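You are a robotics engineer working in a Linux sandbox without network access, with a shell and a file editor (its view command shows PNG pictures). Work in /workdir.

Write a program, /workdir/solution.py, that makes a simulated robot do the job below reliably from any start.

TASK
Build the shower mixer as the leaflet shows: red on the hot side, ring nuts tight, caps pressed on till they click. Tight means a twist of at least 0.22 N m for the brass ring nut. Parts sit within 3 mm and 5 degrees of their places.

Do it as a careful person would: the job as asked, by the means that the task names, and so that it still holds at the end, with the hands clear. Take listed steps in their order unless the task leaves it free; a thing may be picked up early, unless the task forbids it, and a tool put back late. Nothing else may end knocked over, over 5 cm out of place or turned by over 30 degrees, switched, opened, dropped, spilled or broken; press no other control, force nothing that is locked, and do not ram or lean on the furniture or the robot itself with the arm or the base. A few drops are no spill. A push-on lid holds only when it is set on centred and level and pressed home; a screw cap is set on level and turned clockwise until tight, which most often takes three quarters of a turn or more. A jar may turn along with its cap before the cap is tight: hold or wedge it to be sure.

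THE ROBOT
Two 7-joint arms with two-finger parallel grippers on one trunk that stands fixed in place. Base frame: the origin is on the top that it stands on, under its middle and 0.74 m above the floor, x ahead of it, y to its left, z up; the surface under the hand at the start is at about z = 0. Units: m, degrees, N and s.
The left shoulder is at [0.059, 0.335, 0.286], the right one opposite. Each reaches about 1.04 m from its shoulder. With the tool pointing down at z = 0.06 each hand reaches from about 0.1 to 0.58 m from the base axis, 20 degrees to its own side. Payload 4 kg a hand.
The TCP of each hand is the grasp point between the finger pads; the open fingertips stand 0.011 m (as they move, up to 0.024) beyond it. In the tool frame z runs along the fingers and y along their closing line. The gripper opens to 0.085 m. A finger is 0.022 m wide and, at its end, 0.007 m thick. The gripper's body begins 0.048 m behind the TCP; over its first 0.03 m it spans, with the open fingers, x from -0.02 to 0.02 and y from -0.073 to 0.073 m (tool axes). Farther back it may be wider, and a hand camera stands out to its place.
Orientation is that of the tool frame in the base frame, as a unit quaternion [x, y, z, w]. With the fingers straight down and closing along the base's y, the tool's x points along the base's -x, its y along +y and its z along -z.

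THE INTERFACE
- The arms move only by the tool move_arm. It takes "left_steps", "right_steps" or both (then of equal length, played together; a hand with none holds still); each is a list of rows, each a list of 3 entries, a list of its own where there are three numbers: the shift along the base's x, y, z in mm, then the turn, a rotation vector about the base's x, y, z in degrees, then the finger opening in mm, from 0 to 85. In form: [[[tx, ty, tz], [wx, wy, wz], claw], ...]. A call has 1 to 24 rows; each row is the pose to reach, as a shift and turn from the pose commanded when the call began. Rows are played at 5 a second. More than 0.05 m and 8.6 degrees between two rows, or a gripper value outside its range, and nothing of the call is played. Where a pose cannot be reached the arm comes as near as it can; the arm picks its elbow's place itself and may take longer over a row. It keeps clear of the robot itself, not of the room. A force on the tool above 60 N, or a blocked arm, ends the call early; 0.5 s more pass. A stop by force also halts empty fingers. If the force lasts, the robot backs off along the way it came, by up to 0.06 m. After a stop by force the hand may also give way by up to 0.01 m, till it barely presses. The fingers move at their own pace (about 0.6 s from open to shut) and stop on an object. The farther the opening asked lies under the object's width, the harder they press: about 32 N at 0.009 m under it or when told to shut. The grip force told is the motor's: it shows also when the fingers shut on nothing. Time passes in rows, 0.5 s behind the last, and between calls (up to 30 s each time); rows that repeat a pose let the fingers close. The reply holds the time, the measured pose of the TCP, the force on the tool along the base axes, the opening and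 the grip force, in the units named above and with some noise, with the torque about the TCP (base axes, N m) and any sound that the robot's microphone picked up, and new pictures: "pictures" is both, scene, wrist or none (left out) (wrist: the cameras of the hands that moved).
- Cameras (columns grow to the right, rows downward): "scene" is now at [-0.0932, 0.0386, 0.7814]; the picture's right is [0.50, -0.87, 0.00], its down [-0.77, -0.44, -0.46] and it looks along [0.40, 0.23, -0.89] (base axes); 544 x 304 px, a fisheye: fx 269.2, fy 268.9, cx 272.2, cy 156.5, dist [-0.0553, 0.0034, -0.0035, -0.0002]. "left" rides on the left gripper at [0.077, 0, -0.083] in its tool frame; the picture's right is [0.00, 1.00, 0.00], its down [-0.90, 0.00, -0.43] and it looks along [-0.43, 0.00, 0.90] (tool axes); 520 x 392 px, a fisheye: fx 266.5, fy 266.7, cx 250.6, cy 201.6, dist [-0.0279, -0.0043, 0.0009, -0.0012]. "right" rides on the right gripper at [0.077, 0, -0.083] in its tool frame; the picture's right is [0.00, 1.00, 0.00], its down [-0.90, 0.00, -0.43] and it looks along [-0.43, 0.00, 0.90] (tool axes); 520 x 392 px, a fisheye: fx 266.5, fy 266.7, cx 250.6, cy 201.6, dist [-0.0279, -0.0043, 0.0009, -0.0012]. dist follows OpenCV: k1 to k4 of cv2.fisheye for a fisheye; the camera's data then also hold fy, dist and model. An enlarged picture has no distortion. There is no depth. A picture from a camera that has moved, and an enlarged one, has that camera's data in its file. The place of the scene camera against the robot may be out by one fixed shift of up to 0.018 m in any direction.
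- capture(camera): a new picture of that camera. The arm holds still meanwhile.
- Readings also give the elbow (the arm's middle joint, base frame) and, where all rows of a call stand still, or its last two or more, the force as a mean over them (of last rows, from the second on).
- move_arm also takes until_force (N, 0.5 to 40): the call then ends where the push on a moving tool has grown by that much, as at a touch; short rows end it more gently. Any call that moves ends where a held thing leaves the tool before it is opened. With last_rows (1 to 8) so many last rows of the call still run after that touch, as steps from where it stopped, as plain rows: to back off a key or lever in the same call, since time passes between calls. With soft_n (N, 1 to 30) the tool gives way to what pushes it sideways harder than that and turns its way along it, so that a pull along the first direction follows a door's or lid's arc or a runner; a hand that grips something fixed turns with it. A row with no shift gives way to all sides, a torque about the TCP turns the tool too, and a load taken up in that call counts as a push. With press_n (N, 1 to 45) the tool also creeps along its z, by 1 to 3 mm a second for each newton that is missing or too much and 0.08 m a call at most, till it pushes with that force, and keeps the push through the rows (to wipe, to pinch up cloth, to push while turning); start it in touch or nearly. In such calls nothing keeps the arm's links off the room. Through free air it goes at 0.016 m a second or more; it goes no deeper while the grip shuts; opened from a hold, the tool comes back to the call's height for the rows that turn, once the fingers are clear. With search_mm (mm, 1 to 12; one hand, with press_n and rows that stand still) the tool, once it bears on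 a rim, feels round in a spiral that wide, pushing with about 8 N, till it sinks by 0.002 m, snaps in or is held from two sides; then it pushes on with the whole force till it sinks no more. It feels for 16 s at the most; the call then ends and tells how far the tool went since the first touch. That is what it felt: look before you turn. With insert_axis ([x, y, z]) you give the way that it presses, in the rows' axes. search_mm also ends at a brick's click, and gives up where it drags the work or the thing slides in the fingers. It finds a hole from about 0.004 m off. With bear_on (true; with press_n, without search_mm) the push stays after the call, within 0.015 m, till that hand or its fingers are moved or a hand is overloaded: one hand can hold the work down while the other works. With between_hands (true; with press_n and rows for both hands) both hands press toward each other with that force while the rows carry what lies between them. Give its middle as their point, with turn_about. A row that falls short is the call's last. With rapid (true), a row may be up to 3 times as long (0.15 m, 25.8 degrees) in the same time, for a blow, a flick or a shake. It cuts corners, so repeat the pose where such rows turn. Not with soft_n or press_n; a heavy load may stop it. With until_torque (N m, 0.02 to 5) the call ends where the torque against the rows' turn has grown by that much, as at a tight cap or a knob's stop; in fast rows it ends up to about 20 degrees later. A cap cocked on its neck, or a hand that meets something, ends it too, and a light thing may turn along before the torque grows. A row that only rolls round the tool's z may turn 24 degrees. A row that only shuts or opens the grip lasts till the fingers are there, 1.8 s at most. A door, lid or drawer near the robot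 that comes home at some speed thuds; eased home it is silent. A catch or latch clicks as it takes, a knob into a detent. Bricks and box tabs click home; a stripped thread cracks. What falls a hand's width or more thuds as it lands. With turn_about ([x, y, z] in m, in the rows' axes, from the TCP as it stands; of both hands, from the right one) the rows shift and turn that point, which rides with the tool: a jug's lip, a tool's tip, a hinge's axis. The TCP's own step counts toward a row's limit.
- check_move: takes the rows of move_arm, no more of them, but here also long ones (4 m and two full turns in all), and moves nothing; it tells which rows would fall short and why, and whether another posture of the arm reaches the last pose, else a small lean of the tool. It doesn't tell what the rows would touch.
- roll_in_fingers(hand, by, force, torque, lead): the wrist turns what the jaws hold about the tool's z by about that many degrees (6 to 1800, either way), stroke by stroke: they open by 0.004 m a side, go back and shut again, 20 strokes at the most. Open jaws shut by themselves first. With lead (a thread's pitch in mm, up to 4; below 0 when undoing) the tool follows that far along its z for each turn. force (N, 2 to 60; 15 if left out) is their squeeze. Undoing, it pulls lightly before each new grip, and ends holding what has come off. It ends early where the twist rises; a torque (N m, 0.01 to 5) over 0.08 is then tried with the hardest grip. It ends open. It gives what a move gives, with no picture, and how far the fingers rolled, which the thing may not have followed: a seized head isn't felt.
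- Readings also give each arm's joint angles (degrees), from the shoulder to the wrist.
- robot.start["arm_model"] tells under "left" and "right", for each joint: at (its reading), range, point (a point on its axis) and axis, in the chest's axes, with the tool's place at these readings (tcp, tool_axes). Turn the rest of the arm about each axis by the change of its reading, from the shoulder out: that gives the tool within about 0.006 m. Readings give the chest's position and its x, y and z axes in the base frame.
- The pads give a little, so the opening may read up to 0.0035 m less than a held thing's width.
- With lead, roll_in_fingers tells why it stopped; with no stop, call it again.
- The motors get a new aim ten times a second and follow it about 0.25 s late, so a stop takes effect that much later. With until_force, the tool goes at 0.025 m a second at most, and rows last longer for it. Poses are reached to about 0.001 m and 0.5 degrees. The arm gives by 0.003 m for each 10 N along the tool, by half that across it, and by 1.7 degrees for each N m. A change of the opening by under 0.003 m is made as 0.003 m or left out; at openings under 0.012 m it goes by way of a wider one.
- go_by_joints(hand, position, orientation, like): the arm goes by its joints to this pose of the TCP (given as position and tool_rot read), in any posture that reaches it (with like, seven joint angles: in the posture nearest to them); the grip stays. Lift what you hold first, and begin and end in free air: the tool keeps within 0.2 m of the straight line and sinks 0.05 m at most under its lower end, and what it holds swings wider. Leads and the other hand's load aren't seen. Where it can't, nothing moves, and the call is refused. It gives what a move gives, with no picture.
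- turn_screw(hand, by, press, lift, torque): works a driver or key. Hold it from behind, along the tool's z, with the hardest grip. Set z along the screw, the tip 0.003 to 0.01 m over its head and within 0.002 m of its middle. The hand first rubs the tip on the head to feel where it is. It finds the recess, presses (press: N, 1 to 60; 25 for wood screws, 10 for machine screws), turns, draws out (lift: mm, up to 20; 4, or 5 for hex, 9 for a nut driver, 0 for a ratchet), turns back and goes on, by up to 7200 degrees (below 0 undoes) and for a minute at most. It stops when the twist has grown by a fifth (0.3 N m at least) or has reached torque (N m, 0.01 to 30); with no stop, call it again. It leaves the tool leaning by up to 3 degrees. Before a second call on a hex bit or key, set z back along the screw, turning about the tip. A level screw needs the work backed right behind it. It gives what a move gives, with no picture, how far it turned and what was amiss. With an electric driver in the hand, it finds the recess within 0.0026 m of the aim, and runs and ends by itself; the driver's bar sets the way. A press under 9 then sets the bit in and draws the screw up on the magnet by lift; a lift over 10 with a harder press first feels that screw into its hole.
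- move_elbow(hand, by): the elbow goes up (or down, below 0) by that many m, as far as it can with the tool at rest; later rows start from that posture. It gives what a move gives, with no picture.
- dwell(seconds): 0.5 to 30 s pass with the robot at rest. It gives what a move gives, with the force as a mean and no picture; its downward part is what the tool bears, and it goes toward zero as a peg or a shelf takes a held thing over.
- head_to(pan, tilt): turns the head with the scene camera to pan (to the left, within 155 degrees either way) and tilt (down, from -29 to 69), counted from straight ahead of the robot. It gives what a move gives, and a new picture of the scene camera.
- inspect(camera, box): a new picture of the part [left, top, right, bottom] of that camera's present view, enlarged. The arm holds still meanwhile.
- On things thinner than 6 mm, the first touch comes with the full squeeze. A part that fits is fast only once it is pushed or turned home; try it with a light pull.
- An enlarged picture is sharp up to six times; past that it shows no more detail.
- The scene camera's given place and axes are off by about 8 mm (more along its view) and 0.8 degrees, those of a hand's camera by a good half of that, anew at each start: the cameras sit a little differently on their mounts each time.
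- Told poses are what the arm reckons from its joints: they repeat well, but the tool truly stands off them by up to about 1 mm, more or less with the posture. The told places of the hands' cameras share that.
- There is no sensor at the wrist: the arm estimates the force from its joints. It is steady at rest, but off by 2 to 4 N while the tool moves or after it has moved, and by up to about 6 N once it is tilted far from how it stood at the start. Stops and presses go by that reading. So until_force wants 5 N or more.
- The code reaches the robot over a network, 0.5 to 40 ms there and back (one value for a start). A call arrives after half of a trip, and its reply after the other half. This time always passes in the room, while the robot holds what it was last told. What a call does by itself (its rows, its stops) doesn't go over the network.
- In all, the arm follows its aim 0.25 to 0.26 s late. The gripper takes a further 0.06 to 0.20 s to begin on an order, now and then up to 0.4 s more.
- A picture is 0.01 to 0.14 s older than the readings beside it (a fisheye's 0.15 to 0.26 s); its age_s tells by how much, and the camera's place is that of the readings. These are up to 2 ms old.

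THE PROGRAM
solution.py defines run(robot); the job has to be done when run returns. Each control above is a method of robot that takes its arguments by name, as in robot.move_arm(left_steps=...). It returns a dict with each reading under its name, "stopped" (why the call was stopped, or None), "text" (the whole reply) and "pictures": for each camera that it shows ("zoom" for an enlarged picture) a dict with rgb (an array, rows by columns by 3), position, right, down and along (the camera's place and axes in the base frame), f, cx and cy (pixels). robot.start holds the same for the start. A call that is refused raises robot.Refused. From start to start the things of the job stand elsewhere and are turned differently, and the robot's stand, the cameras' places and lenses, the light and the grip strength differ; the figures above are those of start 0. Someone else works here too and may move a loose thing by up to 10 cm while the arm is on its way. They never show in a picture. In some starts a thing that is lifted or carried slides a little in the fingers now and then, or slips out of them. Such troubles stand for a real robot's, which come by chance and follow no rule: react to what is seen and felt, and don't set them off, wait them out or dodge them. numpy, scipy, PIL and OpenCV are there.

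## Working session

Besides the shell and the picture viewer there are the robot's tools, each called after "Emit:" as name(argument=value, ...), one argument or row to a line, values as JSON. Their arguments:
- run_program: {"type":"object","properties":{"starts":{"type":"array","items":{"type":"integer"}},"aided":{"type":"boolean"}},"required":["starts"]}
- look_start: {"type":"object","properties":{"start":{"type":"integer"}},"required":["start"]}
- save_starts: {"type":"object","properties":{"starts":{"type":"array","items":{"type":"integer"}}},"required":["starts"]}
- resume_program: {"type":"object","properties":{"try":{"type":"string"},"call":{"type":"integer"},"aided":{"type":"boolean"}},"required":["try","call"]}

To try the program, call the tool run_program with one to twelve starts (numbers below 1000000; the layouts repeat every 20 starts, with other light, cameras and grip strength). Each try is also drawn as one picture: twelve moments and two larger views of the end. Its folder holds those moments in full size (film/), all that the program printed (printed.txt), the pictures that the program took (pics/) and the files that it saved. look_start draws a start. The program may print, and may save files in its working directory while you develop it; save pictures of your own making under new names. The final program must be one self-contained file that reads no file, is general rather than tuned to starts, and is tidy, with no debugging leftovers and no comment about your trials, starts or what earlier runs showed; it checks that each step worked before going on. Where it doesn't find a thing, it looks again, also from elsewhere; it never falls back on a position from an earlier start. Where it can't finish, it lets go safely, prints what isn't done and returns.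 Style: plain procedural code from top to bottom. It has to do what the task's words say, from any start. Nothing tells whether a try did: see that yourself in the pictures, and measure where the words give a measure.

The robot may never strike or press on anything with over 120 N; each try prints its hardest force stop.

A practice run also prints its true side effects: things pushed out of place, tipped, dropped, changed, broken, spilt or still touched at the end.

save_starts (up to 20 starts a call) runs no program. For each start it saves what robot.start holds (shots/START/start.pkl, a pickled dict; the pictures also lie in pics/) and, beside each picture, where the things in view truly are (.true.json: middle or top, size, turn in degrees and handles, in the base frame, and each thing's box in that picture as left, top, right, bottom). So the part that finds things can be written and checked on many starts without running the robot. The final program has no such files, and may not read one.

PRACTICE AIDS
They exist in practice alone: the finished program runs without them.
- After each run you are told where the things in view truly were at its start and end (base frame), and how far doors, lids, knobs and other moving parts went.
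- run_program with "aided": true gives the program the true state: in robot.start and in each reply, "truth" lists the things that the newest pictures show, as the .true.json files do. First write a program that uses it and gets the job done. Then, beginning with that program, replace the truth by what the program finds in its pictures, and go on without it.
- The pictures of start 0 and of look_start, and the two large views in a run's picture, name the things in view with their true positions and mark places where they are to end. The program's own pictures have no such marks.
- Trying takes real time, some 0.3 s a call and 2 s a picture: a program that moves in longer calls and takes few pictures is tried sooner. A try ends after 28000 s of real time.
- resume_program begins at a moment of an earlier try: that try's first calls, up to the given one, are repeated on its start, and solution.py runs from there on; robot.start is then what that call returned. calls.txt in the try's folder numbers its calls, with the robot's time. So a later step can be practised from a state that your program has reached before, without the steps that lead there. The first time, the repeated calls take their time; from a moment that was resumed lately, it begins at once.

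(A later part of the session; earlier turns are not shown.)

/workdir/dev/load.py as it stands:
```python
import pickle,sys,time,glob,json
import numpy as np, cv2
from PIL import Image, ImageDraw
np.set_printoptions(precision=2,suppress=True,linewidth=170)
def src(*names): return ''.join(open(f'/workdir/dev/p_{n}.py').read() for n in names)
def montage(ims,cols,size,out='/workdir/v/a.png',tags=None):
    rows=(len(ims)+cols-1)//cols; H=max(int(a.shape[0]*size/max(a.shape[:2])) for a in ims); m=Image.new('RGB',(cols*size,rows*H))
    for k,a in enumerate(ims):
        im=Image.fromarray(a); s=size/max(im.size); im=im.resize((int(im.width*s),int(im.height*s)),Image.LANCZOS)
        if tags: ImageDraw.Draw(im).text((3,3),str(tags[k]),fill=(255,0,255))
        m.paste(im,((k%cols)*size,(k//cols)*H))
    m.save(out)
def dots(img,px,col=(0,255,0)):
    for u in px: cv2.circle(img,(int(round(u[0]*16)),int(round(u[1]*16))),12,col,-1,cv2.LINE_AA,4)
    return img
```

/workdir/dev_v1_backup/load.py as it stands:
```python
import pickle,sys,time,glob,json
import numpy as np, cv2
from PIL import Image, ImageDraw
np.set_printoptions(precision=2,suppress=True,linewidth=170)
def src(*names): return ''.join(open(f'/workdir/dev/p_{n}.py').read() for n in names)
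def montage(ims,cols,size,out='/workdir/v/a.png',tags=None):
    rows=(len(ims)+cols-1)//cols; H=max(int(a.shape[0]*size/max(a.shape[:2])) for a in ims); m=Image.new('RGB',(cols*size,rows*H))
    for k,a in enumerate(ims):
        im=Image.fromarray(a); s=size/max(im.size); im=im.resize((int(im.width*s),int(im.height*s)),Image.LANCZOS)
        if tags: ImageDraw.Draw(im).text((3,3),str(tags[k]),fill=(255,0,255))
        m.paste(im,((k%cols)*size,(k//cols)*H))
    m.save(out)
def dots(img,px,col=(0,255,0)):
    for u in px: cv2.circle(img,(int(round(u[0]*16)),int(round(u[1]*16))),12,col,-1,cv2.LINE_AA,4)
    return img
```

```bash
cd /workdir && cat dev/p_motion.py dev/p_vision.py
```

```text
# ---------------------------------------------------------------- moving

def call(control, **arguments):
    """Runs one control of the robot and keeps its readings."""
    reply = getattr(state["robot"], control)(**arguments)
    if "left_position" in reply:
        state["now"] = reply
    state["aim"].pop(arguments.get("hand"), None)
    state["clicks"] += "snap" in reply["text"] or "click" in reply["text"]
    return reply


def reading(hand, name):
    return np.array(state["now"][f"{hand}_{name}"], float)


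def tool_pose(hand):
    return reading(hand, "position"), Rotation.from_quat(reading(hand, "tool_rot")).as_matrix()


def attitude(heading, lean=0.0):
    """Tool axes with the camera toward heading; a positive lean raises the camera."""
    return Rotation.from_euler("ZYX", [heading, -lean, 180], degrees=True).as_matrix()


def posture(hand, position, axes, swivel):
    """The joint angles that give this tool pose, with the elbow swivelled by so much from straight up."""
    wrist = position - WRIST * axes[:, 2] - SHOULDER[hand]
    reach = np.linalg.norm(wrist)
    elbow = np.arccos(np.clip((reach ** 2 - UPPER_ARM ** 2 - FOREARM ** 2) / (2 * UPPER_ARM * FOREARM), -1, 1))
    lift = np.arccos(wrist[2] / reach) - np.angle(UPPER_ARM + FOREARM * np.exp(1j * elbow))
    upper = Rotation.from_rotvec(np.radians(swivel) * wrist / reach) * Rotation.from_euler("ZY", [np.arctan2(wrist[1], wrist[0]), lift])
    lower = upper * Rotation.from_euler("Y", elbow)

    def three_joints(turn, sign):
        return [np.arctan2(sign * turn[1, 2], sign * turn[0, 2]), sign * np.arccos(np.clip(turn[2, 2], -1, 1)),
                np.arctan2(sign * turn[2, 1], -sign * turn[2, 0])]

    joints = np.r_[three_joints(upper.as_matrix(), np.sign(lift)), elbow, three_joints(lower.as_matrix().T @ axes * [-1, -1, 1], 1)]
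    side = np.sign(SHOULDER[hand][1])
    return np.degrees(joints) * [-side, 1, side, 1, side, 1, side]


def pose_of(hand, joints):
    """The tool pose that these joint angles give."""
    side = np.sign(SHOULDER[hand][1])
    upper = Rotation.from_euler("ZYZ", [-side * joints[0], joints[1], side * joints[2]], degrees=True)
    lower = upper * Rotation.from_euler("Y", joints[3], degrees=True)
    tool = lower * Rotation.from_euler("ZYZ", [side * joints[4], joints[5], 180 + side * joints[6]], degrees=True)
    return SHOULDER[hand] + upper.apply(UPPER_ARM * UP) + lower.apply(FOREARM * UP) + tool.apply(WRIST * UP), tool.as_matrix()


def posture_for(hand, *poses):
    """The joint angles at the first pose, from which the arm can go on to the others; None if there are none."""
    points = np.array([position - back * axes[:, 2] for position, axes in poses for back in (0, WRIST)])
    if np.linalg.norm((points - SHOULDER[hand] * [1, -1, 1])[:, :2], axis=1).min() < 0.195:
        return None
    for swivel in (0, 10, -10, 20, -20, 30, -30):
        postures = np.array([posture(hand, *pose, swivel) for pose in poses])
        within = (postures > JOINT_RANGE[0]) & (postures < JOINT_RANGE[1])
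        if within.all() and np.ptp(postures, axis=0).max() < 70:
            return postures[0]
        if not within[:, 3].all():
            break
    return None


def turn_between(first, second):
    return Rotation.from_matrix(second @ first.T).as_rotvec(degrees=True)


def keep_aim(hand, position, axes):
    """Tells whether the hand is at this pose and, if so, notes it as the commanded one, from which rows count."""
    reached = tool_pose(hand)
    shift, turn = reached[0] - position, turn_between(axes, reached[1])
    if np.linalg.norm(shift) < 0.0015 and np.linalg.norm(turn) < 1.2:
        state["aim"][hand] = (position + 0.3 * shift, Rotation.from_rotvec(0.3 * turn, degrees=True).as_matrix() @ axes)
    return np.linalg.norm(shift) < 0.003 and np.linalg.norm(turn) < 2


def play(hand, poses, **options):
    """Plays tool poses as rows."""
    opening = float(state["opening"][hand] * 1000)
    for first in range(0, len(poses), 24):
        position, axes = state["aim"].pop(hand, None) or tool_pose(hand)
        rows = [[((p - position) * 1000).tolist(), turn_between(axes, a).tolist(), opening]
                for p, a in poses[first:first + 24]]
        reply = call("move_arm", **{f"{hand}_steps": rows}, **options)
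        if reply["stopped"] or "press_n" in options or not keep_aim(hand, *poses[first:first + 24][-1]):
            break
    return reply


def eased(count):
    steps = np.arange(1, count + 1) / count
    return 0.5 * steps + 0.25 * (1 - np.cos(np.pi * steps))


def line(hand, position, axes=None, step=0.03, hold=1, **options):
    """Moves the TCP along a straight line."""
    start, start_axes = tool_pose(hand)
    turn = np.zeros(3) if axes is None else turn_between(start_axes, axes)
    count = int(max(np.linalg.norm(position - start) / step, np.linalg.norm(turn) / 6)) + 1
    poses = [(start + s * (position - start), Rotation.from_rotvec(s * turn, degrees=True).as_matrix() @ start_axes)
             for s in eased(count)]
    return play(hand, poses + poses[-1:] * hold, **options)


def rise(hand, height=CRUISE):
    for _ in range(2):
        position = reading(hand, "position")
        if position[2] < height - 0.004:
            line(hand, np.r_[position[:2], height], step=0.025, hold=0)


def leaflet_at(height):
    """How far ahead the room is free at this height: all behind the kit counts as taken by the leaflet."""
    return state["body"][0][0] + 0.118 + 0.5 * height


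def clearance(hand, joints):
    """The hand's room before the leaflet and the height of its TCP."""
    position, axes = pose_of(hand, joints)
    points = position + np.array([[-0.115, 0, 0.03], [0.115, 0, 0.03], [0, 0, 0.05], CAMERA_AT, [0, 0, -WRIST]]) @ axes.T
    gaps = np.maximum(leaflet_at(points[:, 2]) - points[:, 0], points[:, 2] - LEAFLET_TOP) - [0.02, 0.02, 0.05, 0.05, 0.06]
    return np.array([min(gaps.min(), 0.01), min(position[2], CRUISE - 0.005)])


def route(hand, goal):
    """The postures to pass on the way to goal: straight there if that is clear, else with the arm drawn in."""
    start = reading(hand, "joint angles")
    needed = np.minimum(clearance(hand, start), clearance(hand, goal)) - 0.003
    routes = []
    for shares in ([], [0.5], [0.75], [0.25], [1], [0], [0.25, 0.75], [0, 1]):
        stops = [start + share * (goal - start) for share in shares]
        stops = [start] + [np.r_[stop[0], DRAWN_IN, stop[6]] for stop in stops] + [goal]
        worst = min((clearance(hand, joints) - needed).min() for leg in zip(stops, stops[1:]) for joints in np.linspace(*leg, 12))
        routes.append((worst, stops[1:]))
        if worst >= 0:
            break
    return max(routes, key=lambda found: found[0])[1]


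def cruise(hand, position, axes):
    """Rises and goes by the joints to a pose. Tells whether the hand got there."""
    goal = posture_for(hand, (position, axes))
    if goal is None:
        return False
    rise(hand)
    stops = route(hand, goal)
    for joints, pose in zip(stops, [pose_of(hand, stop) for stop in stops[:-1]] + [(position, axes)]):
        try:
            reply = call("go_by_joints", hand=hand, position=pose[0].tolist(), like=joints.tolist(),
                         orientation=Rotation.from_matrix(pose[1]).as_quat().tolist())
        except state["robot"].Refused:
            return False
        if reply["stopped"]:
            return False
    return keep_aim(hand, position, axes)


def travel(hand, position, axes):
    """Goes to a pose high over the bench, with the other hand out of the way."""
    for other in SHOULDER:
        if other != hand:
            park(other)
    state["parked"].discard(hand)
    return cruise(hand, position, axes)


def park(hand):
    side = np.sign(SHOULDER[hand][1])
    if hand not in state["parked"] and cruise(hand, SHOULDER[hand] + [0.26, 0.27 * side, 0.06], attitude(20 * side)):
        state["parked"].add(hand)


def set_opening(hand, opening, rows=2):
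    state["opening"][hand] = opening
    return call("move_arm", **{f"{hand}_steps": [[[0, 0, 0], [0, 0, 0], opening * 1000]] * rows})


def tip_reach(opening):
    """How far the fingertips stand beyond the TCP."""
    return float(np.interp(opening, [0, 0.016, 0.03, 0.043, 0.056, 0.085], [0.0241, 0.0244, 0.0236, 0.0222, 0.0199, 0.011]))


def hand_boxes(opening):
    """The hand as boxes (low corner, high corner) in the tool's axes; the fingers come first."""
    tip, half = tip_reach(opening), opening / 2
    boxes = []
    for side in (1, -1):
        for width, thickness, front, back in ((0.011, 0.0075, 0, 0.007), (0.011, 0.014, 0.007, 0.04), (0.015, 0.035, 0.04, 0.072)):
            corners = np.array([[-width, side * half, tip - back], [width, side * (half + thickness), tip - front]])
            boxes.append(np.sort(corners, axis=0))
    boxes.append(np.array([[-0.02, -0.073, -0.085], [0.02, 0.073, -0.048]]))
    boxes.append(np.array([[-0.06, -0.04, -0.14], [0.1, 0.04, -0.08]]))
    return boxes


# ---------------------------------------------------------------- pictures

def camera_of(picture, mount):
    """The picture's camera, corrected by how the camera really sits on its mount."""
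    axes = Rotation.from_matrix(np.array([picture["right"], picture["down"], picture["along"]], float).T).as_matrix()
    return {"origin": np.array(picture["position"]) + axes @ mount[:3],
            "axes": axes @ Rotation.from_rotvec(mount[3:]).as_matrix(),
            "focal": np.array([picture["f"], picture.get("fy", picture["f"])]),
            "middle": np.array([picture["cx"], picture["cy"]]), "dist": picture.get("dist")}


def project(camera, points):
    local = (points - camera["origin"]) @ camera["axes"]
    if camera["dist"] is None:
        scale = 1 / np.maximum(local[..., 2], 1e-3)
    else:
        radius = np.hypot(local[..., 0], local[..., 1]) + 1e-12
        angle = np.arctan2(radius, local[..., 2])
        scale = angle * np.polyval(np.r_[camera["dist"][::-1], 1], angle ** 2) / radius
    return camera["middle"] + camera["focal"] * local[..., :2] * scale[..., None]


def edge_map(rgb, faintest=1.6):
    """Thin edges, as the cosine and sine of twice the direction of their normal."""
    image = cv2.GaussianBlur(rgb.astype(np.float32), (0, 0), 1.0)
    gx, gy = cv2.Sobel(image, -1, 1, 0) / 8, cv2.Sobel(image, -1, 0, 1) / 8
    a, b = (gx * gx - gy * gy).mean(2), (2 * gx * gy).mean(2)
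    power, angle = np.hypot(a, b), 0.5 * np.arctan2(b, a)
    rows, columns = np.indices(power.shape, dtype=np.float32)
    ahead, behind = (cv2.remap(power, columns + s * np.cos(angle), rows + s * np.sin(angle), cv2.INTER_LINEAR,
                               borderMode=cv2.BORDER_REPLICATE) for s in (1, -1))
    weight = ((power >= ahead) & (power > behind)) / (power + faintest ** 2)
    return np.dstack([weight * a, weight * b]).astype(np.float32)


def make_view(hand, picture, tool, opening):
    view = camera_of(picture, state["mount"][hand])
    view.update(picture=picture, rgb=picture["rgb"], edges=edge_map(picture["rgb"]), blurred={}, hand=hand, tool=tool, opening=opening)
    return view


def take_view(hand, point, radius):
    """An enlarged picture of what lies within radius of the point, taken once the arm has come to rest."""
    call("dwell", seconds=0.5)
    position, axes = tool_pose(hand)
    start = state["start"]["pictures"][hand]
    start_axes = Rotation.from_quat(state["start"][f"{hand}_tool_rot"]).as_matrix()
    wide = camera_of(start, state["mount"][hand])
    wide["origin"] = position + axes @ start_axes.T @ (wide["origin"] - state["start"][f"{hand}_position"])
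    wide["axes"] = axes @ start_axes.T @ wide["axes"]
    half = max(np.arctan(radius / np.linalg.norm(point - wide["origin"])) * start["f"], 36)
    size = np.array(start["rgb"].shape[1::-1])
    middle = np.clip(project(wide, point), 10, size - 10)
    box = np.r_[np.maximum(middle - half, 0), np.minimum(middle + half, size)]
    picture = call("inspect", camera=hand, box=[int(v) for v in box])["pictures"]["zoom"]
    return make_view(hand, picture, (position, axes), float(reading(hand, "width")))


def pixel_size(view, point):
    return np.linalg.norm(point - view["origin"]) / view["focal"][0]


def agreement(view, pixels, normals, blur):
    """How well the picture's edges agree (-1 to 1) with edges of these normals at these pixels."""
    if blur not in view["blurred"]:
        view["blurred"][blur] = cv2.GaussianBlur(view["edges"], (0, 0), blur) * blur * 2.5
    grid = pixels.reshape(-1, pixels.shape[-2], 2).astype(np.float32)
    found = cv2.remap(view["blurred"][blur], grid, None, cv2.INTER_LINEAR).reshape(pixels.shape)
    across, down = normals[..., 0], normals[..., 1]
    return np.clip(found[..., 0] * (across ** 2 - down ** 2) + found[..., 1] * 2 * across * down, -1, 1)


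# ---------------------------------------------------------------- models of the parts

def solids_of(shape):
    """The turned sections that make up a shape, with their offsets."""
    if shape in ROWS:
        return [(ROWS[shape], np.array([k * SPACING, 0, 0])) for k in (-1, 0, 1)]
    return [(shape, np.zeros(3))] if shape in SECTIONS else []


def section_mask(name):
    """The inside of a section on a grid of 0.1 mm, heights counted from -30 mm."""
    masks = state.setdefault("masks", {})
    if name not in masks:
        corners = np.array(SECTIONS[name][0] + SECTIONS[name][1])
        mask = cv2.fillPoly(np.zeros((1200, 300), np.uint8), [np.round((corners + [0, 30]) * 10).astype(np.int32)], 1)
        masks[name] = cv2.erode(mask, np.ones((5, 5), np.uint8)).astype(bool)
    return masks[name]


def hidden(view, points, things):
    """Which points lie behind the hand or behind one of the things (shape, pose)."""
    rays = view["origin"] - points
    rays /= np.linalg.norm(rays, axis=1, keepdims=True)
    result = np.zeros(len(points), bool)
    position, axes = view["tool"]
    starts, directions = (points - position) @ axes, rays @ axes + 1e-12
    for low, high in hand_boxes(view["opening"])[:-1]:
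        first, second = (low - starts) / directions, (high - starts) / directions
        result |= np.maximum(np.minimum(first, second).max(1), 0.001) < np.maximum(first, second).min(1)
    for shape, (position, axes) in things:
        for name, offset in solids_of(shape):
            starts, directions = (points - position) @ axes - offset, rays @ axes
            nearest = np.clip(-(starts[:, :2] * directions[:, :2]).sum(1) / ((directions[:, :2] ** 2).sum(1) + 1e-9), 0, 0.1)
            near = ~result & (np.linalg.norm(starts[:, :2] + nearest[:, None] * directions[:, :2], axis=1) < 0.029)
            path = starts[near, None] + np.arange(0.0006, 0.1, 0.0008)[:, None] * directions[near, None]
            radius = np.minimum(np.hypot(path[..., 0], path[..., 1]) * 1e4, 299).astype(int)
            result[near] = section_mask(name)[np.clip(path[..., 2] * 1e4 + 300, 0, 1199).astype(int), radius].any(1)
    return result


def outline(view, shape, pose, among=()):
    """Points on the visible edges of a shape and the edges' directions, in the shape's own axes."""
    position, axes = pose
    eye = (view["origin"] - position) @ axes
    points, tangents, lines = [], [], []
    for name, offset in solids_of(shape):
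        corners = np.array(SECTIONS[name][0]) / 1000
        for radius, height in corners:
            angle = np.linspace(0, 2 * np.pi, int(24 + radius * 3500), endpoint=False)
            points.append(offset + np.c_[radius * np.cos(angle), radius * np.sin(angle), np.full(len(angle), height)])
            tangents.append(np.c_[-np.sin(angle), np.cos(angle), 0 * angle])
        toward = eye - offset
        for (radius, low), (next_radius, high) in zip(corners, corners[1:]):
            if radius == next_radius and high > low and np.hypot(*toward[:2]) > 2 * radius:
                for side in (1, -1):
                    angle = np.arctan2(toward[1], toward[0]) + side * np.arccos(radius / np.hypot(*toward[:2]))
                    foot = offset + radius * np.array([np.cos(angle), np.sin(angle), 0])
                    lines.append((foot + low * UP, foot + high * UP, 0.001 * np.linalg.norm(toward) / np.hypot(*toward[:2])))
    if shape in RECTANGLES:
        length, width, height = RECTANGLES[shape]
        corners = np.array([[x * length / 2, y * width / 2, height] for x, y in ((1, 1), (-1, 1), (-1, -1), (1, -1))])
        lines += [(corners[k - 1], corners[k], 0.003) for k in range(4)]
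    for first, last, pitch in lines:
        count = int(np.linalg.norm(last - first) / pitch) + 1
        points.append(first + (np.arange(count)[:, None] + 0.5) / count * (last - first))
        tangents.append(np.tile((last - first) / np.linalg.norm(last - first), (count, 1)))
    points, tangents = np.concatenate(points), np.concatenate(tangents)
    placed = position + points @ axes.T
    pixels = project(view, placed)
    inside = ((pixels > 3) & (pixels < np.array(view["rgb"].shape[1::-1]) - 4)).all(1)
    seen = inside & ~hidden(view, placed, [(shape, pose), *among])
    return points[seen], tangents[seen]


def draw(view, pose, points, tangents):
    """Pixels and normals of an outline."""
    placed = pose[0] + points @ pose[1].T
    pixels = project(view, placed)
    along = project(view, placed + 1e-4 * tangents @ pose[1].T) - pixels
    along /= np.linalg.norm(along, axis=-1, keepdims=True) + 1e-12
    return pixels, np.stack([-along[..., 1], along[..., 0]], -1)


def search(view, shape, pose, directions, span, among=()):
    """The best of the poses shifted by up to span along two directions, and how well it agrees."""
    points, tangents = outline(view, shape, pose, among)
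    if len(points) < 20:
        return pose, 0.0
    every = len(points) // 130 + 1
    points, tangents = points[::every], tangents[::every]
    normals = draw(view, pose, points, tangents)[1]
    pixel = pixel_size(view, pose[0])
    blur = float(np.clip(round(span / pixel / 30), 1.5, 4))
    steps = np.linspace(-span, span, 2 * min(int(span / pixel / blur) + 1, 40) + 1)
    shifts = np.stack(np.meshgrid(steps, steps), -1).reshape(-1, 2) @ np.asarray(directions)
    scores = agreement(view, project(view, pose[0] + shifts[:, None] + points @ pose[1].T), normals, blur).mean(1)
    return (pose[0] + shifts[scores.argmax()], pose[1]), float(scores.max())


def refine(view, shape, pose, slack, frame=LEVEL, among=(), prior=None):
    """Fits the outline to the nearest edges. Slack is the doubt (3 shifts, 3 turns about the frame's axes) in the prior."""
    prior = prior or pose
    scale = np.r_[slack[:3], np.radians(slack[3:])] + 1e-9

    def posed(x):
        return (prior[0] + frame @ (x[:3] * scale[:3]), Rotation.from_rotvec(frame @ (x[3:] * scale[3:])).as_matrix() @ prior[1])

    x = np.r_[(pose[0] - prior[0]) @ frame, np.radians(turn_between(prior[1], pose[1])) @ frame] / scale
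    x[scale < 1e-8] = 0
    for window in (4, 3, 2, 2, 1.5, 1.5, 1.2):
        if window in (4, 2):
            points, tangents = outline(view, shape, posed(x), among)
            if len(points) < 20:
                return pose, 0.0
        pixels, normals = draw(view, posed(x), points, tangents)
        offsets = np.arange(-2 * window, 2 * window + 0.1, 0.25)
        found = agreement(view, pixels[:, None] + offsets[:, None] * normals[:, None], normals[:, None], 0.9)
        best = (found * np.exp(-0.5 * (offsets / (2 * window)) ** 2)).argmax(1)
        near = np.maximum(found, 0) ** 2 * (np.abs(offsets - offsets[best, None]) < 1.3)
        error = (near * offsets).sum(1) / (near.sum(1) + 1e-9)
        weight = np.maximum(found[np.arange(len(best)), best], 0) ** 2 / (1 + (error / window) ** 2) ** 2
        weight *= 40 / len(points)
        slope = np.stack([((draw(view, posed(x + 0.01 * unit), points, tangents)[0] - pixels) * normals).sum(1) / 0.01
                          for unit in np.eye(6)], 1)
        x += np.linalg.solve(slope.T @ (slope * weight[:, None]) + np.eye(6), slope.T @ (weight * error) - x)
    return posed(x), float(agreement(view, *draw(view, posed(x), points, tangents), 1.2).mean())


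def ring_map(view, name, height, middle, span, pitch):
    """Seen from above round middle: how well a section's level circles agree at each place, if it stands at height."""
    steps = np.arange(-span, span, pitch)
    east, north = np.meshgrid(middle[0] + steps, middle[1] + steps)
    total, length = 0, 0
    for radius, rise in np.array(RINGS[name]) / 1000:
        pixels = project(view, np.dstack([east, north, np.full(east.shape, height + rise)])).astype(np.float32)
        edges = edge_map(cv2.remap(view["rgb"], pixels, None, cv2.INTER_LINEAR, borderMode=cv2.BORDER_REPLICATE))
        reach = int(radius / pitch) + 4
        y, x = np.mgrid[-reach:reach + 1, -reach:reach + 1]
        ring, angle = np.exp(-0.5 * (np.hypot(x, y) - radius / pitch) ** 2 / 0.8), 2 * np.arctan2(y, x)
        total = total + (cv2.filter2D(edges[..., 0], -1, ring * np.cos(angle)) + cv2.filter2D(edges[..., 1], -1, ring * np.sin(angle)))
        length += 2 * np.pi * radius / pitch
    return total / length, east, north


def peaks(scores, count):
    tops = np.argwhere(scores == cv2.dilate(scores, np.ones((15, 15), np.uint8)))
    return [tuple(top) for top in tops[np.argsort(-scores[tops[:, 0], tops[:, 1]])[:count]]]


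def turned(yaw):
    return Rotation.from_euler("z", yaw, degrees=True).as_matrix()


def yaw_of(axes):
    return np.degrees(np.arctan2(axes[1, 0], axes[0, 0]))


def row_guesses(view, shape, height, middle, span):
    """Likely poses of a thing with three openings in a row."""
    pitch = max(pixel_size(view, middle), span / 330)
    rings, east, north = ring_map(view, ROWS[shape], height, middle, span, pitch)
    spread = cv2.dilate(rings, np.ones((5, 5), np.uint8))
    angles = np.radians(np.arange(0, 180, 0.5))
    guesses = []
    for top in peaks(rings, 12):
        ends = [(np.array(top[::-1]) + side * SPACING / pitch * np.c_[np.cos(angles), np.sin(angles)]) for side in (1, -1)]
        first, second = (cv2.remap(spread + 0.2 * rings, end[None].astype(np.float32), None, cv2.INTER_LINEAR)[0] for end in ends)
        scores = rings[top] + first + second + np.minimum(first, second)
        guesses.append((scores.max(), (np.array([east[top], north[top], height]), turned(np.degrees(angles[scores.argmax()])))))
    return [pose for _, pose in sorted(guesses, key=lambda guess: -guess[0])[:3]]


def tint_at(view, points):
    pixels = project(view, np.asarray(points))[None].astype(np.float32)
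    return np.median(cv2.remap(view["rgb"], pixels, None, cv2.INTER_LINEAR)[0], axis=0).astype(float)


def colour_at(view, points):
    """Names the colour that the picture shows at these points."""
    red, green, blue = tint_at(view, points) / state["grey"][view["hand"]]
    if red > 1.3 * green and green - blue < 0.35 * (red - blue):
        return "red"
    if blue > 1.3 * red and blue > red + 25:
        return "blue"
    return "brass" if red > 1.5 * blue else "plain"


def colour_of(view, shape, pose):
    """The colour of a cartridge's collar or of another part's top."""
    position, axes = pose
    if "cartridge" in shape:
        toward = (view["origin"] - position) @ axes * [1, 1, 0]
        toward /= np.linalg.norm(toward) + 1e-9
        spots = [0.008 * toward + height * UP for height in (0.03, 0.036, 0.042, 0.047)] + [0.006 * toward + 0.0505 * UP]
    else:
        top = max(height for _, height in SECTIONS[shape][0])
        radius = max(radius for radius, height in SECTIONS[shape][0] if height == top) - 2.5
        spots = [np.array([radius * np.cos(angle), radius * np.sin(angle), top]) / 1000 for angle in range(6)]
    return colour_at(view, position + np.array(spots) @ axes.T)


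def stem_shows(view, shape, pose):
    """Tells a cartridge from an empty holder."""
    points, tangents = outline(view, shape, pose)
    stem = points[:, 2] > 0.052
    return stem.sum() > 10 and agreement(view, *draw(view, pose, points[stem], tangents[stem]), 1.2).mean() > 0.3


def spot_parts(view, middle, span):
    """Everything round middle that looks like a loose part, as (score, shape, colour, pose)."""
    found = []
    pitch = max(0.8 * pixel_size(view, middle), span / 330)
    for shape in RINGS:
        if shape in ROWS.values():
            continue
        rings, east, north = ring_map(view, shape, 0.003, middle, span, pitch)
        for top in peaks(rings, 7):
            guess = (np.array([east[top], north[top], 0.003]), LEVEL)
            if rings[top] > 0.15:
                pose, score = refine(view, shape, guess, (0.003, 0.003, 0.0015, 0, 0, 0))
                if "cartridge" not in shape or stem_shows(view, shape, pose):
                    found.append((score + 0.5 * rings[top], shape, colour_of(view, shape, pose), pose))
    for guess in row_guesses(view, "plate", 0.011, middle, span):
        pose, score = refine(view, "plate", guess, (0.003, 0.003, 0.003, 0, 0, 2))
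        found.append((1.5 * score, "plate", "plain", pose))
    return found


def spot_tray(view, shape, middle, yaw):
    """The best fit of a tray's rim near middle."""
    fits = [search(view, shape, (np.r_[middle[:2], 0.011], turned(yaw + turn)), LEVEL[:2], 0.09) for turn in range(-20, 21, 2)]
    return refine(view, shape, max(fits, key=lambda fit: fit[1])[0], (0.003, 0.003, 0, 0, 0, 2))
```

```bash
cd /workdir && cat dev/p_bench.py dev/d_log.py dev/lv.py dev/build.sh
```

```text
# ---------------------------------------------------------------- finding things

def height_of(shape):
    return 0.008 if shape == "plate" else max(height for _, height in SECTIONS[shape][0]) / 1000


def radius_of(shape):
    """How far a part reaches from its middle."""
    return 0.115 if shape == "plate" else max(max(radius for radius, _ in SECTIONS[shape][0]) / 1000, height_of(shape) / 2)


def working_hand():
    return min(SHOULDER, key=lambda hand: hand in state["parked"])


def look_down(point, radius, heading=0.0):
    """A picture from high above the point, by the working hand if it can get there."""
    axes = attitude(heading, -8)
    position = np.r_[point[:2] + 0.1 * axes[:2, 0], 0.42] - axes @ CAMERA_AT
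    hand = min(SHOULDER, key=lambda hand: (posture_for(hand, (position, axes)) is None, hand != working_hand()))
    travel(hand, position, axes)
    return take_view(hand, np.r_[point[:2], 0.02], radius)


def find_body():
    """Finds the three sockets, and the hot side by the red cap on the pipe's end."""
    for middle in ([0.29, 0.16], [0.29, -0.05], [0.29, 0.37], [0.37, 0.16]):
        middle = np.r_[middle, SOCKET_TOP]
        view = look_down(middle, 0.22)
        fits = [refine(view, "body", guess, (0.003, 0.003, 0.008, 0, 0, 2))
                for guess in row_guesses(view, "body", SOCKET_TOP, middle, 0.22)]
        (position, axes), score = max(fits, key=lambda fit: fit[1])
        for turn in (0, 180):
            turned_axes = turned(yaw_of(axes) + turn)
            ends = [colour_at(view, position + np.array([[side * x, 0, -0.022] for x in (0.113, 0.115, 0.117)]) @ turned_axes.T)
                    for side in (HOT, COLD)]
            note("body", position, yaw_of(turned_axes), score, ends)  #D
            if score > 0.5 and ends == ["red", "blue"]:
                state["body"] = (np.r_[position[:2], SOCKET_TOP], turned_axes)
                return
    raise CannotFinish("the mixer's body is not to be found")


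def calibrate(hand):
    """Looks at the body from five sides to learn how the camera sits on the hand, and just where the body is."""
    body = state["body"]
    bearing = np.degrees(np.arctan2(*(body[0] - SHOULDER[hand])[1::-1]))
    sights = []
    for heading, lean, distance in ((125, 12, 0.19), (65, 0, 0.27), (5, -8, 0.19), (-60, 0, 0.27), (-125, 12, 0.19)):
        axes = attitude(bearing + heading, lean)
        ray = attitude(bearing + heading, lean - 13.5)[:, 2]
        travel(hand, body[0] - distance * ray - axes @ CAMERA_AT, axes)
        view = take_view(hand, body[0], 0.11)
        fits = [refine(view, "body", search(view, "body", (body[0] + depth * ray, body[1]), LEVEL[:2], 0.02)[0],
                       (0.005, 0.005, 0.008, 1, 1, 2)) for depth in (-0.008, 0, 0.008)]
        pose, score = max(fits, key=lambda fit: fit[1])
        note("cal", hand, (pose[0] - body[0]) * 1000, yaw_of(pose[1]), score)  #D
        if score > 0.5:
            sights.append((view["picture"], (pose[0] - view["origin"]) @ view["axes"], pose[1][:, 0] @ view["axes"]))
            grey = tint_at(view, [pose[0] + pose[1] @ [x, y, -0.054] for x in (-0.04, -0.03, 0.03, 0.04) for y in (-0.04, 0.04)])
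            state["grey"][hand] = grey / grey.mean()

    def errors(x):
        found = [x[:3] / 0.02, x[3:6] / 0.03]
        for picture, middle, along in sights:
            camera = camera_of(picture, x[:6])
            found.append((camera["origin"] + camera["axes"] @ middle - np.r_[x[6:8], SOCKET_TOP]) / 0.00025)
            found.append((camera["axes"] @ along - [np.cos(x[8]), np.sin(x[8]), 0]) / 0.0012)
        return np.concatenate(found)

    fit = least_squares(errors, np.r_[np.zeros(6), body[0][:2], np.radians(yaw_of(body[1]))], x_scale=0.001)
    note("mount", hand, fit.x[:3] * 1000, np.degrees(fit.x[3:6]), fit.x[6:8] * 1000, np.degrees(fit.x[8]), np.abs(fit.fun).max())  #D
    state["mount"][hand] = fit.x[:6]
    state["body"] = (np.r_[fit.x[6:8], SOCKET_TOP], turned(np.degrees(fit.x[8])))
    return len(sights) >= 4 and np.sqrt(np.mean(fit.fun ** 2)) < 4


def socket_at(socket, height):
    position, axes = state["body"]
    return np.r_[(position + socket * SPACING * axes[:, 0])[:2], height]


def tray_at(position):
    for shape, (middle, axes) in state["trays"].items():
        if (np.abs((position - middle) @ axes)[:2] < np.array(RECTANGLES[shape][:2]) / 2).all():
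            return shape
    return None


def scan(view, middle, span):
    """Renews the list of loose parts round middle from one picture."""
    found = []
    for score, shape, colour, (position, axes) in sorted(spot_parts(view, middle, span), key=lambda part: -part[0]):
        along, across, _ = (position - state["body"][0]) @ state["body"][1]
        on_body = abs(along) < 0.125 and abs(across) < 0.03
        a_holder = shape in ("sleeve", "diverter cap") and tray_at(position) == "small tray"
        if score < 0.75 or colour not in COLOURS.get(shape, ("plain",)) or on_body or a_holder:
            continue
        if shape != "plate":
            ground = TRAY_FLOOR if tray_at(position) else 0.0
            ray = position + height_of(shape) / 2 * UP - view["origin"]
            position = position + ray * (ground - position[2]) / ray[2]
        part = {"shape": shape, "colour": colour, "pose": (position, axes), "score": score}
        if not any(overlap(part, other) for other in found):
            found.append(part)
    for old in state["loose"]:
        spot = old["pose"][0][None] + 0.015 * UP
        pixel = project(view, spot)[0]
        in_view = (np.abs(spot[0] - middle)[:2] < span - 0.04).all() and (pixel > 50).all() and \
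            (pixel < np.array(view["rgb"].shape[1::-1]) - 50).all() and not hidden(view, spot, state["built"])[0]
        if not in_view and not any(overlap(old, part) for part in found):
            found.append(old)
    state["loose"] = found
    note("scan", *[f"{p['colour'][:2]}.{p['shape'][:6]}{(p['pose'][0] * 1000).round().astype(int).tolist()}{p['score']:.2f}" for p in found])  #D


def overlap(first, second):
    """Whether two finds claim the same room."""
    first, second = sorted((first, second), key=lambda part: part["shape"] != "plate")
    offset = (second["pose"][0] - first["pose"][0]) @ first["pose"][1]
    if first["shape"] == "plate":
        return abs(offset[0]) < 0.112 and abs(offset[1]) < 0.028
    return np.hypot(*offset[:2]) < 0.02


def survey(heading):
    """Looks over both sides of the body for the trays and the parts."""
    position, axes = state["body"]
    for side in (0.27, 0.0, -0.29):
        middle = position + [-0.02, side, 0]
        view = look_down(middle, 0.21, heading)
        if side:
            fits = {shape: spot_tray(view, shape, middle, 90) for shape in ("small tray", "large tray")}
            shape = max(fits, key=lambda name: fits[name][1])
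            note("tray", shape, fits[shape][0][0], yaw_of(fits[shape][0][1]), [f[1] for f in fits.values()])  #D
            if fits[shape][1] > 0.4:
                state["trays"][shape] = fits[shape][0]
        scan(view, middle, 0.2)


def locate(view, shape, pose, span, slack, frame=LEVEL, among=()):
    """Searches for a shape near a pose and fits it."""
    start = search(view, shape, pose, frame.T[:2], span, among)[0]
    return refine(view, shape, start, slack, frame, among, prior=start)


# ---------------------------------------------------------------- choosing a grip

def surface(shape):
    """Points on the outside of a thing, in its own axes."""
    if shape in RECTANGLES:
        length, width, height = RECTANGLES[shape]
        x, y = np.meshgrid(np.linspace(-1, 1, 57), np.linspace(-1, 1, 57))
        edge = np.maximum(np.abs(x), np.abs(y)) == 1
        points = [np.c_[x[edge] * length / 2, y[edge] * width / 2, np.full(edge.sum(), height + 0.001)]]
        if shape == "small tray":
            points += [surface("holder") + [x, -0.07, -0.007] for x in (-0.06, 0, 0.06)]
        if shape == "large tray":
            points.append([[x, y, 0] for x in (-0.042, -0.035, 0.035, 0.042) for y in np.linspace(-0.108, -0.032, 20)])
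        return np.concatenate(points)
    if shape == "body":
        pipe = [[x, y, -0.012] for x in np.arange(-0.11, 0.111, 0.005) for y in (-0.012, 0.012)]
        stub = [[x, y, -0.014] for y in np.arange(-0.045, 0.046, 0.005) for x in (-0.008, 0.008)]
        return np.concatenate([pipe, stub] + [surface(name) + offset for name, offset in solids_of(shape)])
    corners = np.array(SECTIONS[shape][0]) / 1000
    rings = [first + share * (last - first) for first, last in zip(corners, corners[1:])
             for share in np.linspace(0, 1, int(np.linalg.norm(last - first) / 0.012) + 2)]
    angle = np.linspace(0, 2 * np.pi, 16, endpoint=False)
    return np.concatenate([np.c_[radius * np.cos(angle), radius * np.sin(angle), 0 * angle + height] for radius, height in rings])


def obstacles(near, without):
    """The things round a place as sets of points. All behind the kit counts as taken by the leaflet."""
    things = [(part["shape"], part["pose"]) for part in state["loose"] if part is not without]
    things += [("body", state["body"]), *state["trays"].items(), *state["built"]]
    clouds = [position + surface(shape) @ axes.T for shape, (position, axes) in things]
    y, z = (grid.ravel() for grid in np.meshgrid(near[1] + np.arange(-0.14, 0.14, 0.01), np.arange(0, 0.27, 0.01)))
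    clouds.append(np.c_[leaflet_at(z), y, z])
    clouds = [cloud[np.linalg.norm((cloud - near)[:, :2], axis=1) < np.clip(0.06 + cloud[:, 2] - near[2], 0.06, 0.17)]
              for cloud in clouds]
    return [cloud for cloud in clouds if len(cloud)]


def crowding(position, axes, opening, clouds):
    """Grows as the hand in this pose comes near the things; above 100 it would touch one."""
    if not clouds:
        return 0.0
    local = ((np.concatenate(clouds) - position) @ axes).astype(np.float32)
    boxes = np.array(hand_boxes(opening), np.float32)
    outside = np.maximum(np.maximum(boxes[:, :1] - local, local - boxes[:, 1:]), 0)
    gaps = np.sqrt((outside ** 2).sum(2).min(0))
    gaps = np.minimum.reduceat(gaps, np.cumsum([0] + [len(cloud) for cloud in clouds[:-1]]))
    return float(np.sum(40 * np.exp(-gaps / 0.004) + 100 * (gaps < 0.001)))


def grip_pose(shape, foot, heading, lean):
    """The tool's pose for holding an upright part whose foot is here."""
    width, lowest = HANDLING[shape][:2]
    axes, slope = attitude(heading, lean), np.sin(np.radians(lean))
    contact = foot + (lowest + (0.011 - 0.012 * slope) * slope) * UP
    return contact - axes @ [-0.012 * slope, 0, tip_reach(width)], axes


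def best_heading(hand, shape, pose, lean, clouds):
    """The cost and the heading of the freest grip with this lean. Grips that failed at this place cost more."""
    headings = yaw_of(pose[1]) + (np.array([0, 180]) if shape == "plate" else np.arange(0, 360, 7.5))
    failed = [heading for who, place, heading in state["failed"] if who == hand and np.hypot(*(place - pose[0])[:2]) < 0.01]
    choices = [(np.inf, 0.0)]
    for heading in headings:
        position, axes = grip_pose(shape, pose[0], heading, lean)
        joints = posture_for(hand, (np.r_[position[:2], CRUISE], axes), (position - 0.004 * UP, axes))
        if joints is not None:
            cost = crowding(position, axes, HANDLING[shape][0] + 0.01, clouds)
            cost += (joints[6] / 100) ** 2 + abs(joints[2]) / 10
            cost += sum(15 + 40 * np.cos(np.radians(heading - other)) ** 8 for other in failed)
            choices.append((cost, heading))
    return min(choices)


def plan_grip(part, seat, leans=LEANS):
    """The cost, the hand, its lean, and its headings at the part and at the part's place."""
    shape = part["shape"]
    here, there = obstacles(part["pose"][0], part), obstacles(seat[0], part)
    plans = []
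    for hand in SHOULDER:
        for lean in leans:
            if plans and min(plans)[0] < 0.4 * lean:
                break
            first, pick_heading = best_heading(hand, shape, part["pose"], lean, here)
            second, place_heading = best_heading(hand, shape, seat, lean, there)
            plans.append((first + second + 0.4 * lean + 4 * (hand in state["parked"]), hand, lean, pick_heading, place_heading))
    note("plan", shape, part["pose"][0], sorted(plans)[:2])  #D
    return min(plans)


# ---- development only
import pickle, time, traceback
np.set_printoptions(precision=4, suppress=True, linewidth=200)
LOGF = open('log.txt', 'w'); VIEWS = []; NCALL = [0]
def fmt(a):
    if isinstance(a, (float, np.floating)): return f"{a:.4g}"
    if isinstance(a, np.ndarray): return '[' + ' '.join(f"{v:.4g}" if abs(v) > 5e-5 else '0' for v in a.ravel()) + ']'
    if isinstance(a, (list, tuple)): return '(' + ', '.join(fmt(v) for v in a) + ')'
    return str(a)
def note(*a):
    LOGF.write('# ' + ' '.join(fmt(v) for v in a) + '\n'); LOGF.flush()
_call = call
def call(control, **k):
    try:
        r = _call(control, **k)
    except Exception as e:
        note('REFUSED', control, e); raise
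    NCALL[0] += 1
    h = k.get('hand') or k.get('camera') or ('left' if 'left_steps' in k else 'right')
    if control not in ('inspect', 'dwell') and h + '_position' in r:
        p, a = tool_pose(h); c = Rotation.from_matrix(a).as_euler('ZYX', degrees=True)
        o = {n: v for n, v in k.items() if 'steps' not in n and n not in ('hand', 'position', 'orientation', 'like')}
        extra = [l for l in r['text'].split('\n') if l.strip() and not l.startswith(('left_', 'right_', 'clock', 'chest', 'head pan', 'left joints allow', 'right joints allow'))]
        extra = [l.replace('the force on the tool changed by as much as was asked', 'TOUCH').split('; the commanded pose')[0] for l in extra if not l.startswith('stops so far')]
        LOGF.write(f"{NCALL[0]} {control[:4]} {h[0]} t{r['clock']} p{(p*1000).round(1).tolist()} hd{c[0]:.1f} ln{-c[1]:.1f} rl{c[2]%360-180:.1f} F{r[h+'_force']} T{r[h+'_ft_torque']} w{r[h+'_width']*1000:.1f} g{r[h+'_grasp_force']} j{[round(v) for v in r[h+'_joint angles']]} e{r[h+'_elbow'][2]:.2f} {o or ''} {'>> ' + ' | '.join(extra) if extra else ''}\n".replace(', ', ' '))
        LOGF.flush()
    return r
_take_view = take_view
def take_view(hand, point, radius):
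    v = _take_view(hand, point, radius)
    VIEWS.append(dict(n=NCALL[0], hand=hand, pic={k: x for k, x in v['picture'].items() if k != 'rgb'}, png=cv2.imencode('.png', v['rgb'])[1], tool=v['tool'], opening=v['opening'], point=np.array(point), radius=radius, mount=state['mount'][hand].copy(), grey=state['grey'][hand].copy(), fits=[], built=list(state['built'])))
    v['log'] = VIEWS[-1]
    LOGF.write(f"{NCALL[0]} view {len(VIEWS)-1}\n")
    return v
def mark(view, shape, pose, score):
    view['log']['fits'].append((shape, pose, score))
CK = {}
def checkpoint(tag):
    CK[tag] = pickle.dumps(dict({k: v for k, v in state.items() if k not in ('robot', 'now', 'masks', 'start')}, ncall=NCALL[0], clock=state['now']['clock'],
        start={k: (v if k != 'pictures' else {h: dict(p, rgb=p['rgb'].shape) for h, p in v.items()}) for k, v in state['start'].items() if k not in ('truth', 'arm_model')}))
    note('CHECKPOINT', tag, NCALL[0])
def restore(robot, blob):
    s = pickle.loads(blob); NCALL[0] = s.pop('ncall')
    for p in s['start']['pictures'].values(): p['rgb'] = np.zeros(p['rgb'], np.uint8)
    state.update(s); state['aim'] = {}; state['robot'] = robot; state['now'] = robot.start
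_run = run
def run(robot):
    t = time.process_time()
    try:
        (globals().get('experiment') or _run)(robot)
    except Exception:
        note(traceback.format_exc()); print(traceback.format_exc()[-600:])
    finally:
        note('cpu', time.process_time() - t)
        pickle.dump(dict(views=VIEWS, ck=CK), open('log.pkl', 'wb'))
# lv.py run_dir view_indices... : montage of logged views with fits
import sys; sys.path.insert(0,'/workdir/dev')
from load import *
exec(src('head','motion','vision'))
def load_view(l):
    state['mount']={l['hand']:l['mount']}; state['grey']={l['hand']:l.get('grey',np.ones(3))}
    v=make_view(l['hand'],dict(l['pic'],rgb=cv2.imdecode(l['png'],1)),l['tool'],l['opening']); v['log']={'fits':[]}
    return v
if __name__=='__main__':
    args=[a for a in sys.argv[1:] if not a.startswith('-')]; raw='-r' in sys.argv
    ims=[];tags=[]
    for a in args:
        if not a.replace(':','').isdigit(): V=pickle.load(open(f'/workdir/runs/{a}/log.pkl','rb'))['views']; d=a; continue
        for k in (range(*map(int,a.split(':'))) if ':' in a else [int(a)]):
            if k>=len(V): break
            l=V[k]; v=load_view(l); im=v['rgb'].copy()
            for (shape,pose,sc),col in zip([] if raw else l['fits'],[(0,255,0),(255,0,255),(0,255,255),(255,128,0)]*9):
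                px=draw(v,pose,*outline(v,shape,pose,[(s,p) for s,p,_ in l['fits'] if p is not pose]+l['built']))[0]
                dots(im,px[::2],col)
            ims.append(im); tags.append(f"{d} {k} "+' '.join(f"{sc:.2f}" for _,_,sc in l['fits']))
    n=len(ims); cols=1 if n==1 else 2 if n in(2,4) else 3 if n<=6 else 4
    montage(ims,cols,520 if n<=4 else 450 if n<=6 else 350,tags=tags)
#!/bin/bash
# build.sh [final | dev <extra files>]
cd /workdir/dev
if [ "$1" = final ]; then cat p_head.py p_motion.py p_vision.py p_bench.py p_task.py | grep -v '#D$' > ../solution.py
else shift; cat p_head.py p_motion.py p_vision.py p_bench.py p_task.py d_log.py "$@" > ../solution.py; fi
python3 -m py_compile ../solution.py && wc -l ../solution.py
```

```bash
cd /workdir && grep -n "^s6" runs/025_start25/log.txt | cut -c1-260 | head -70; python3 dev/lv.py 025_start25 47:56 | tail -3
```

```text
(no output)
```

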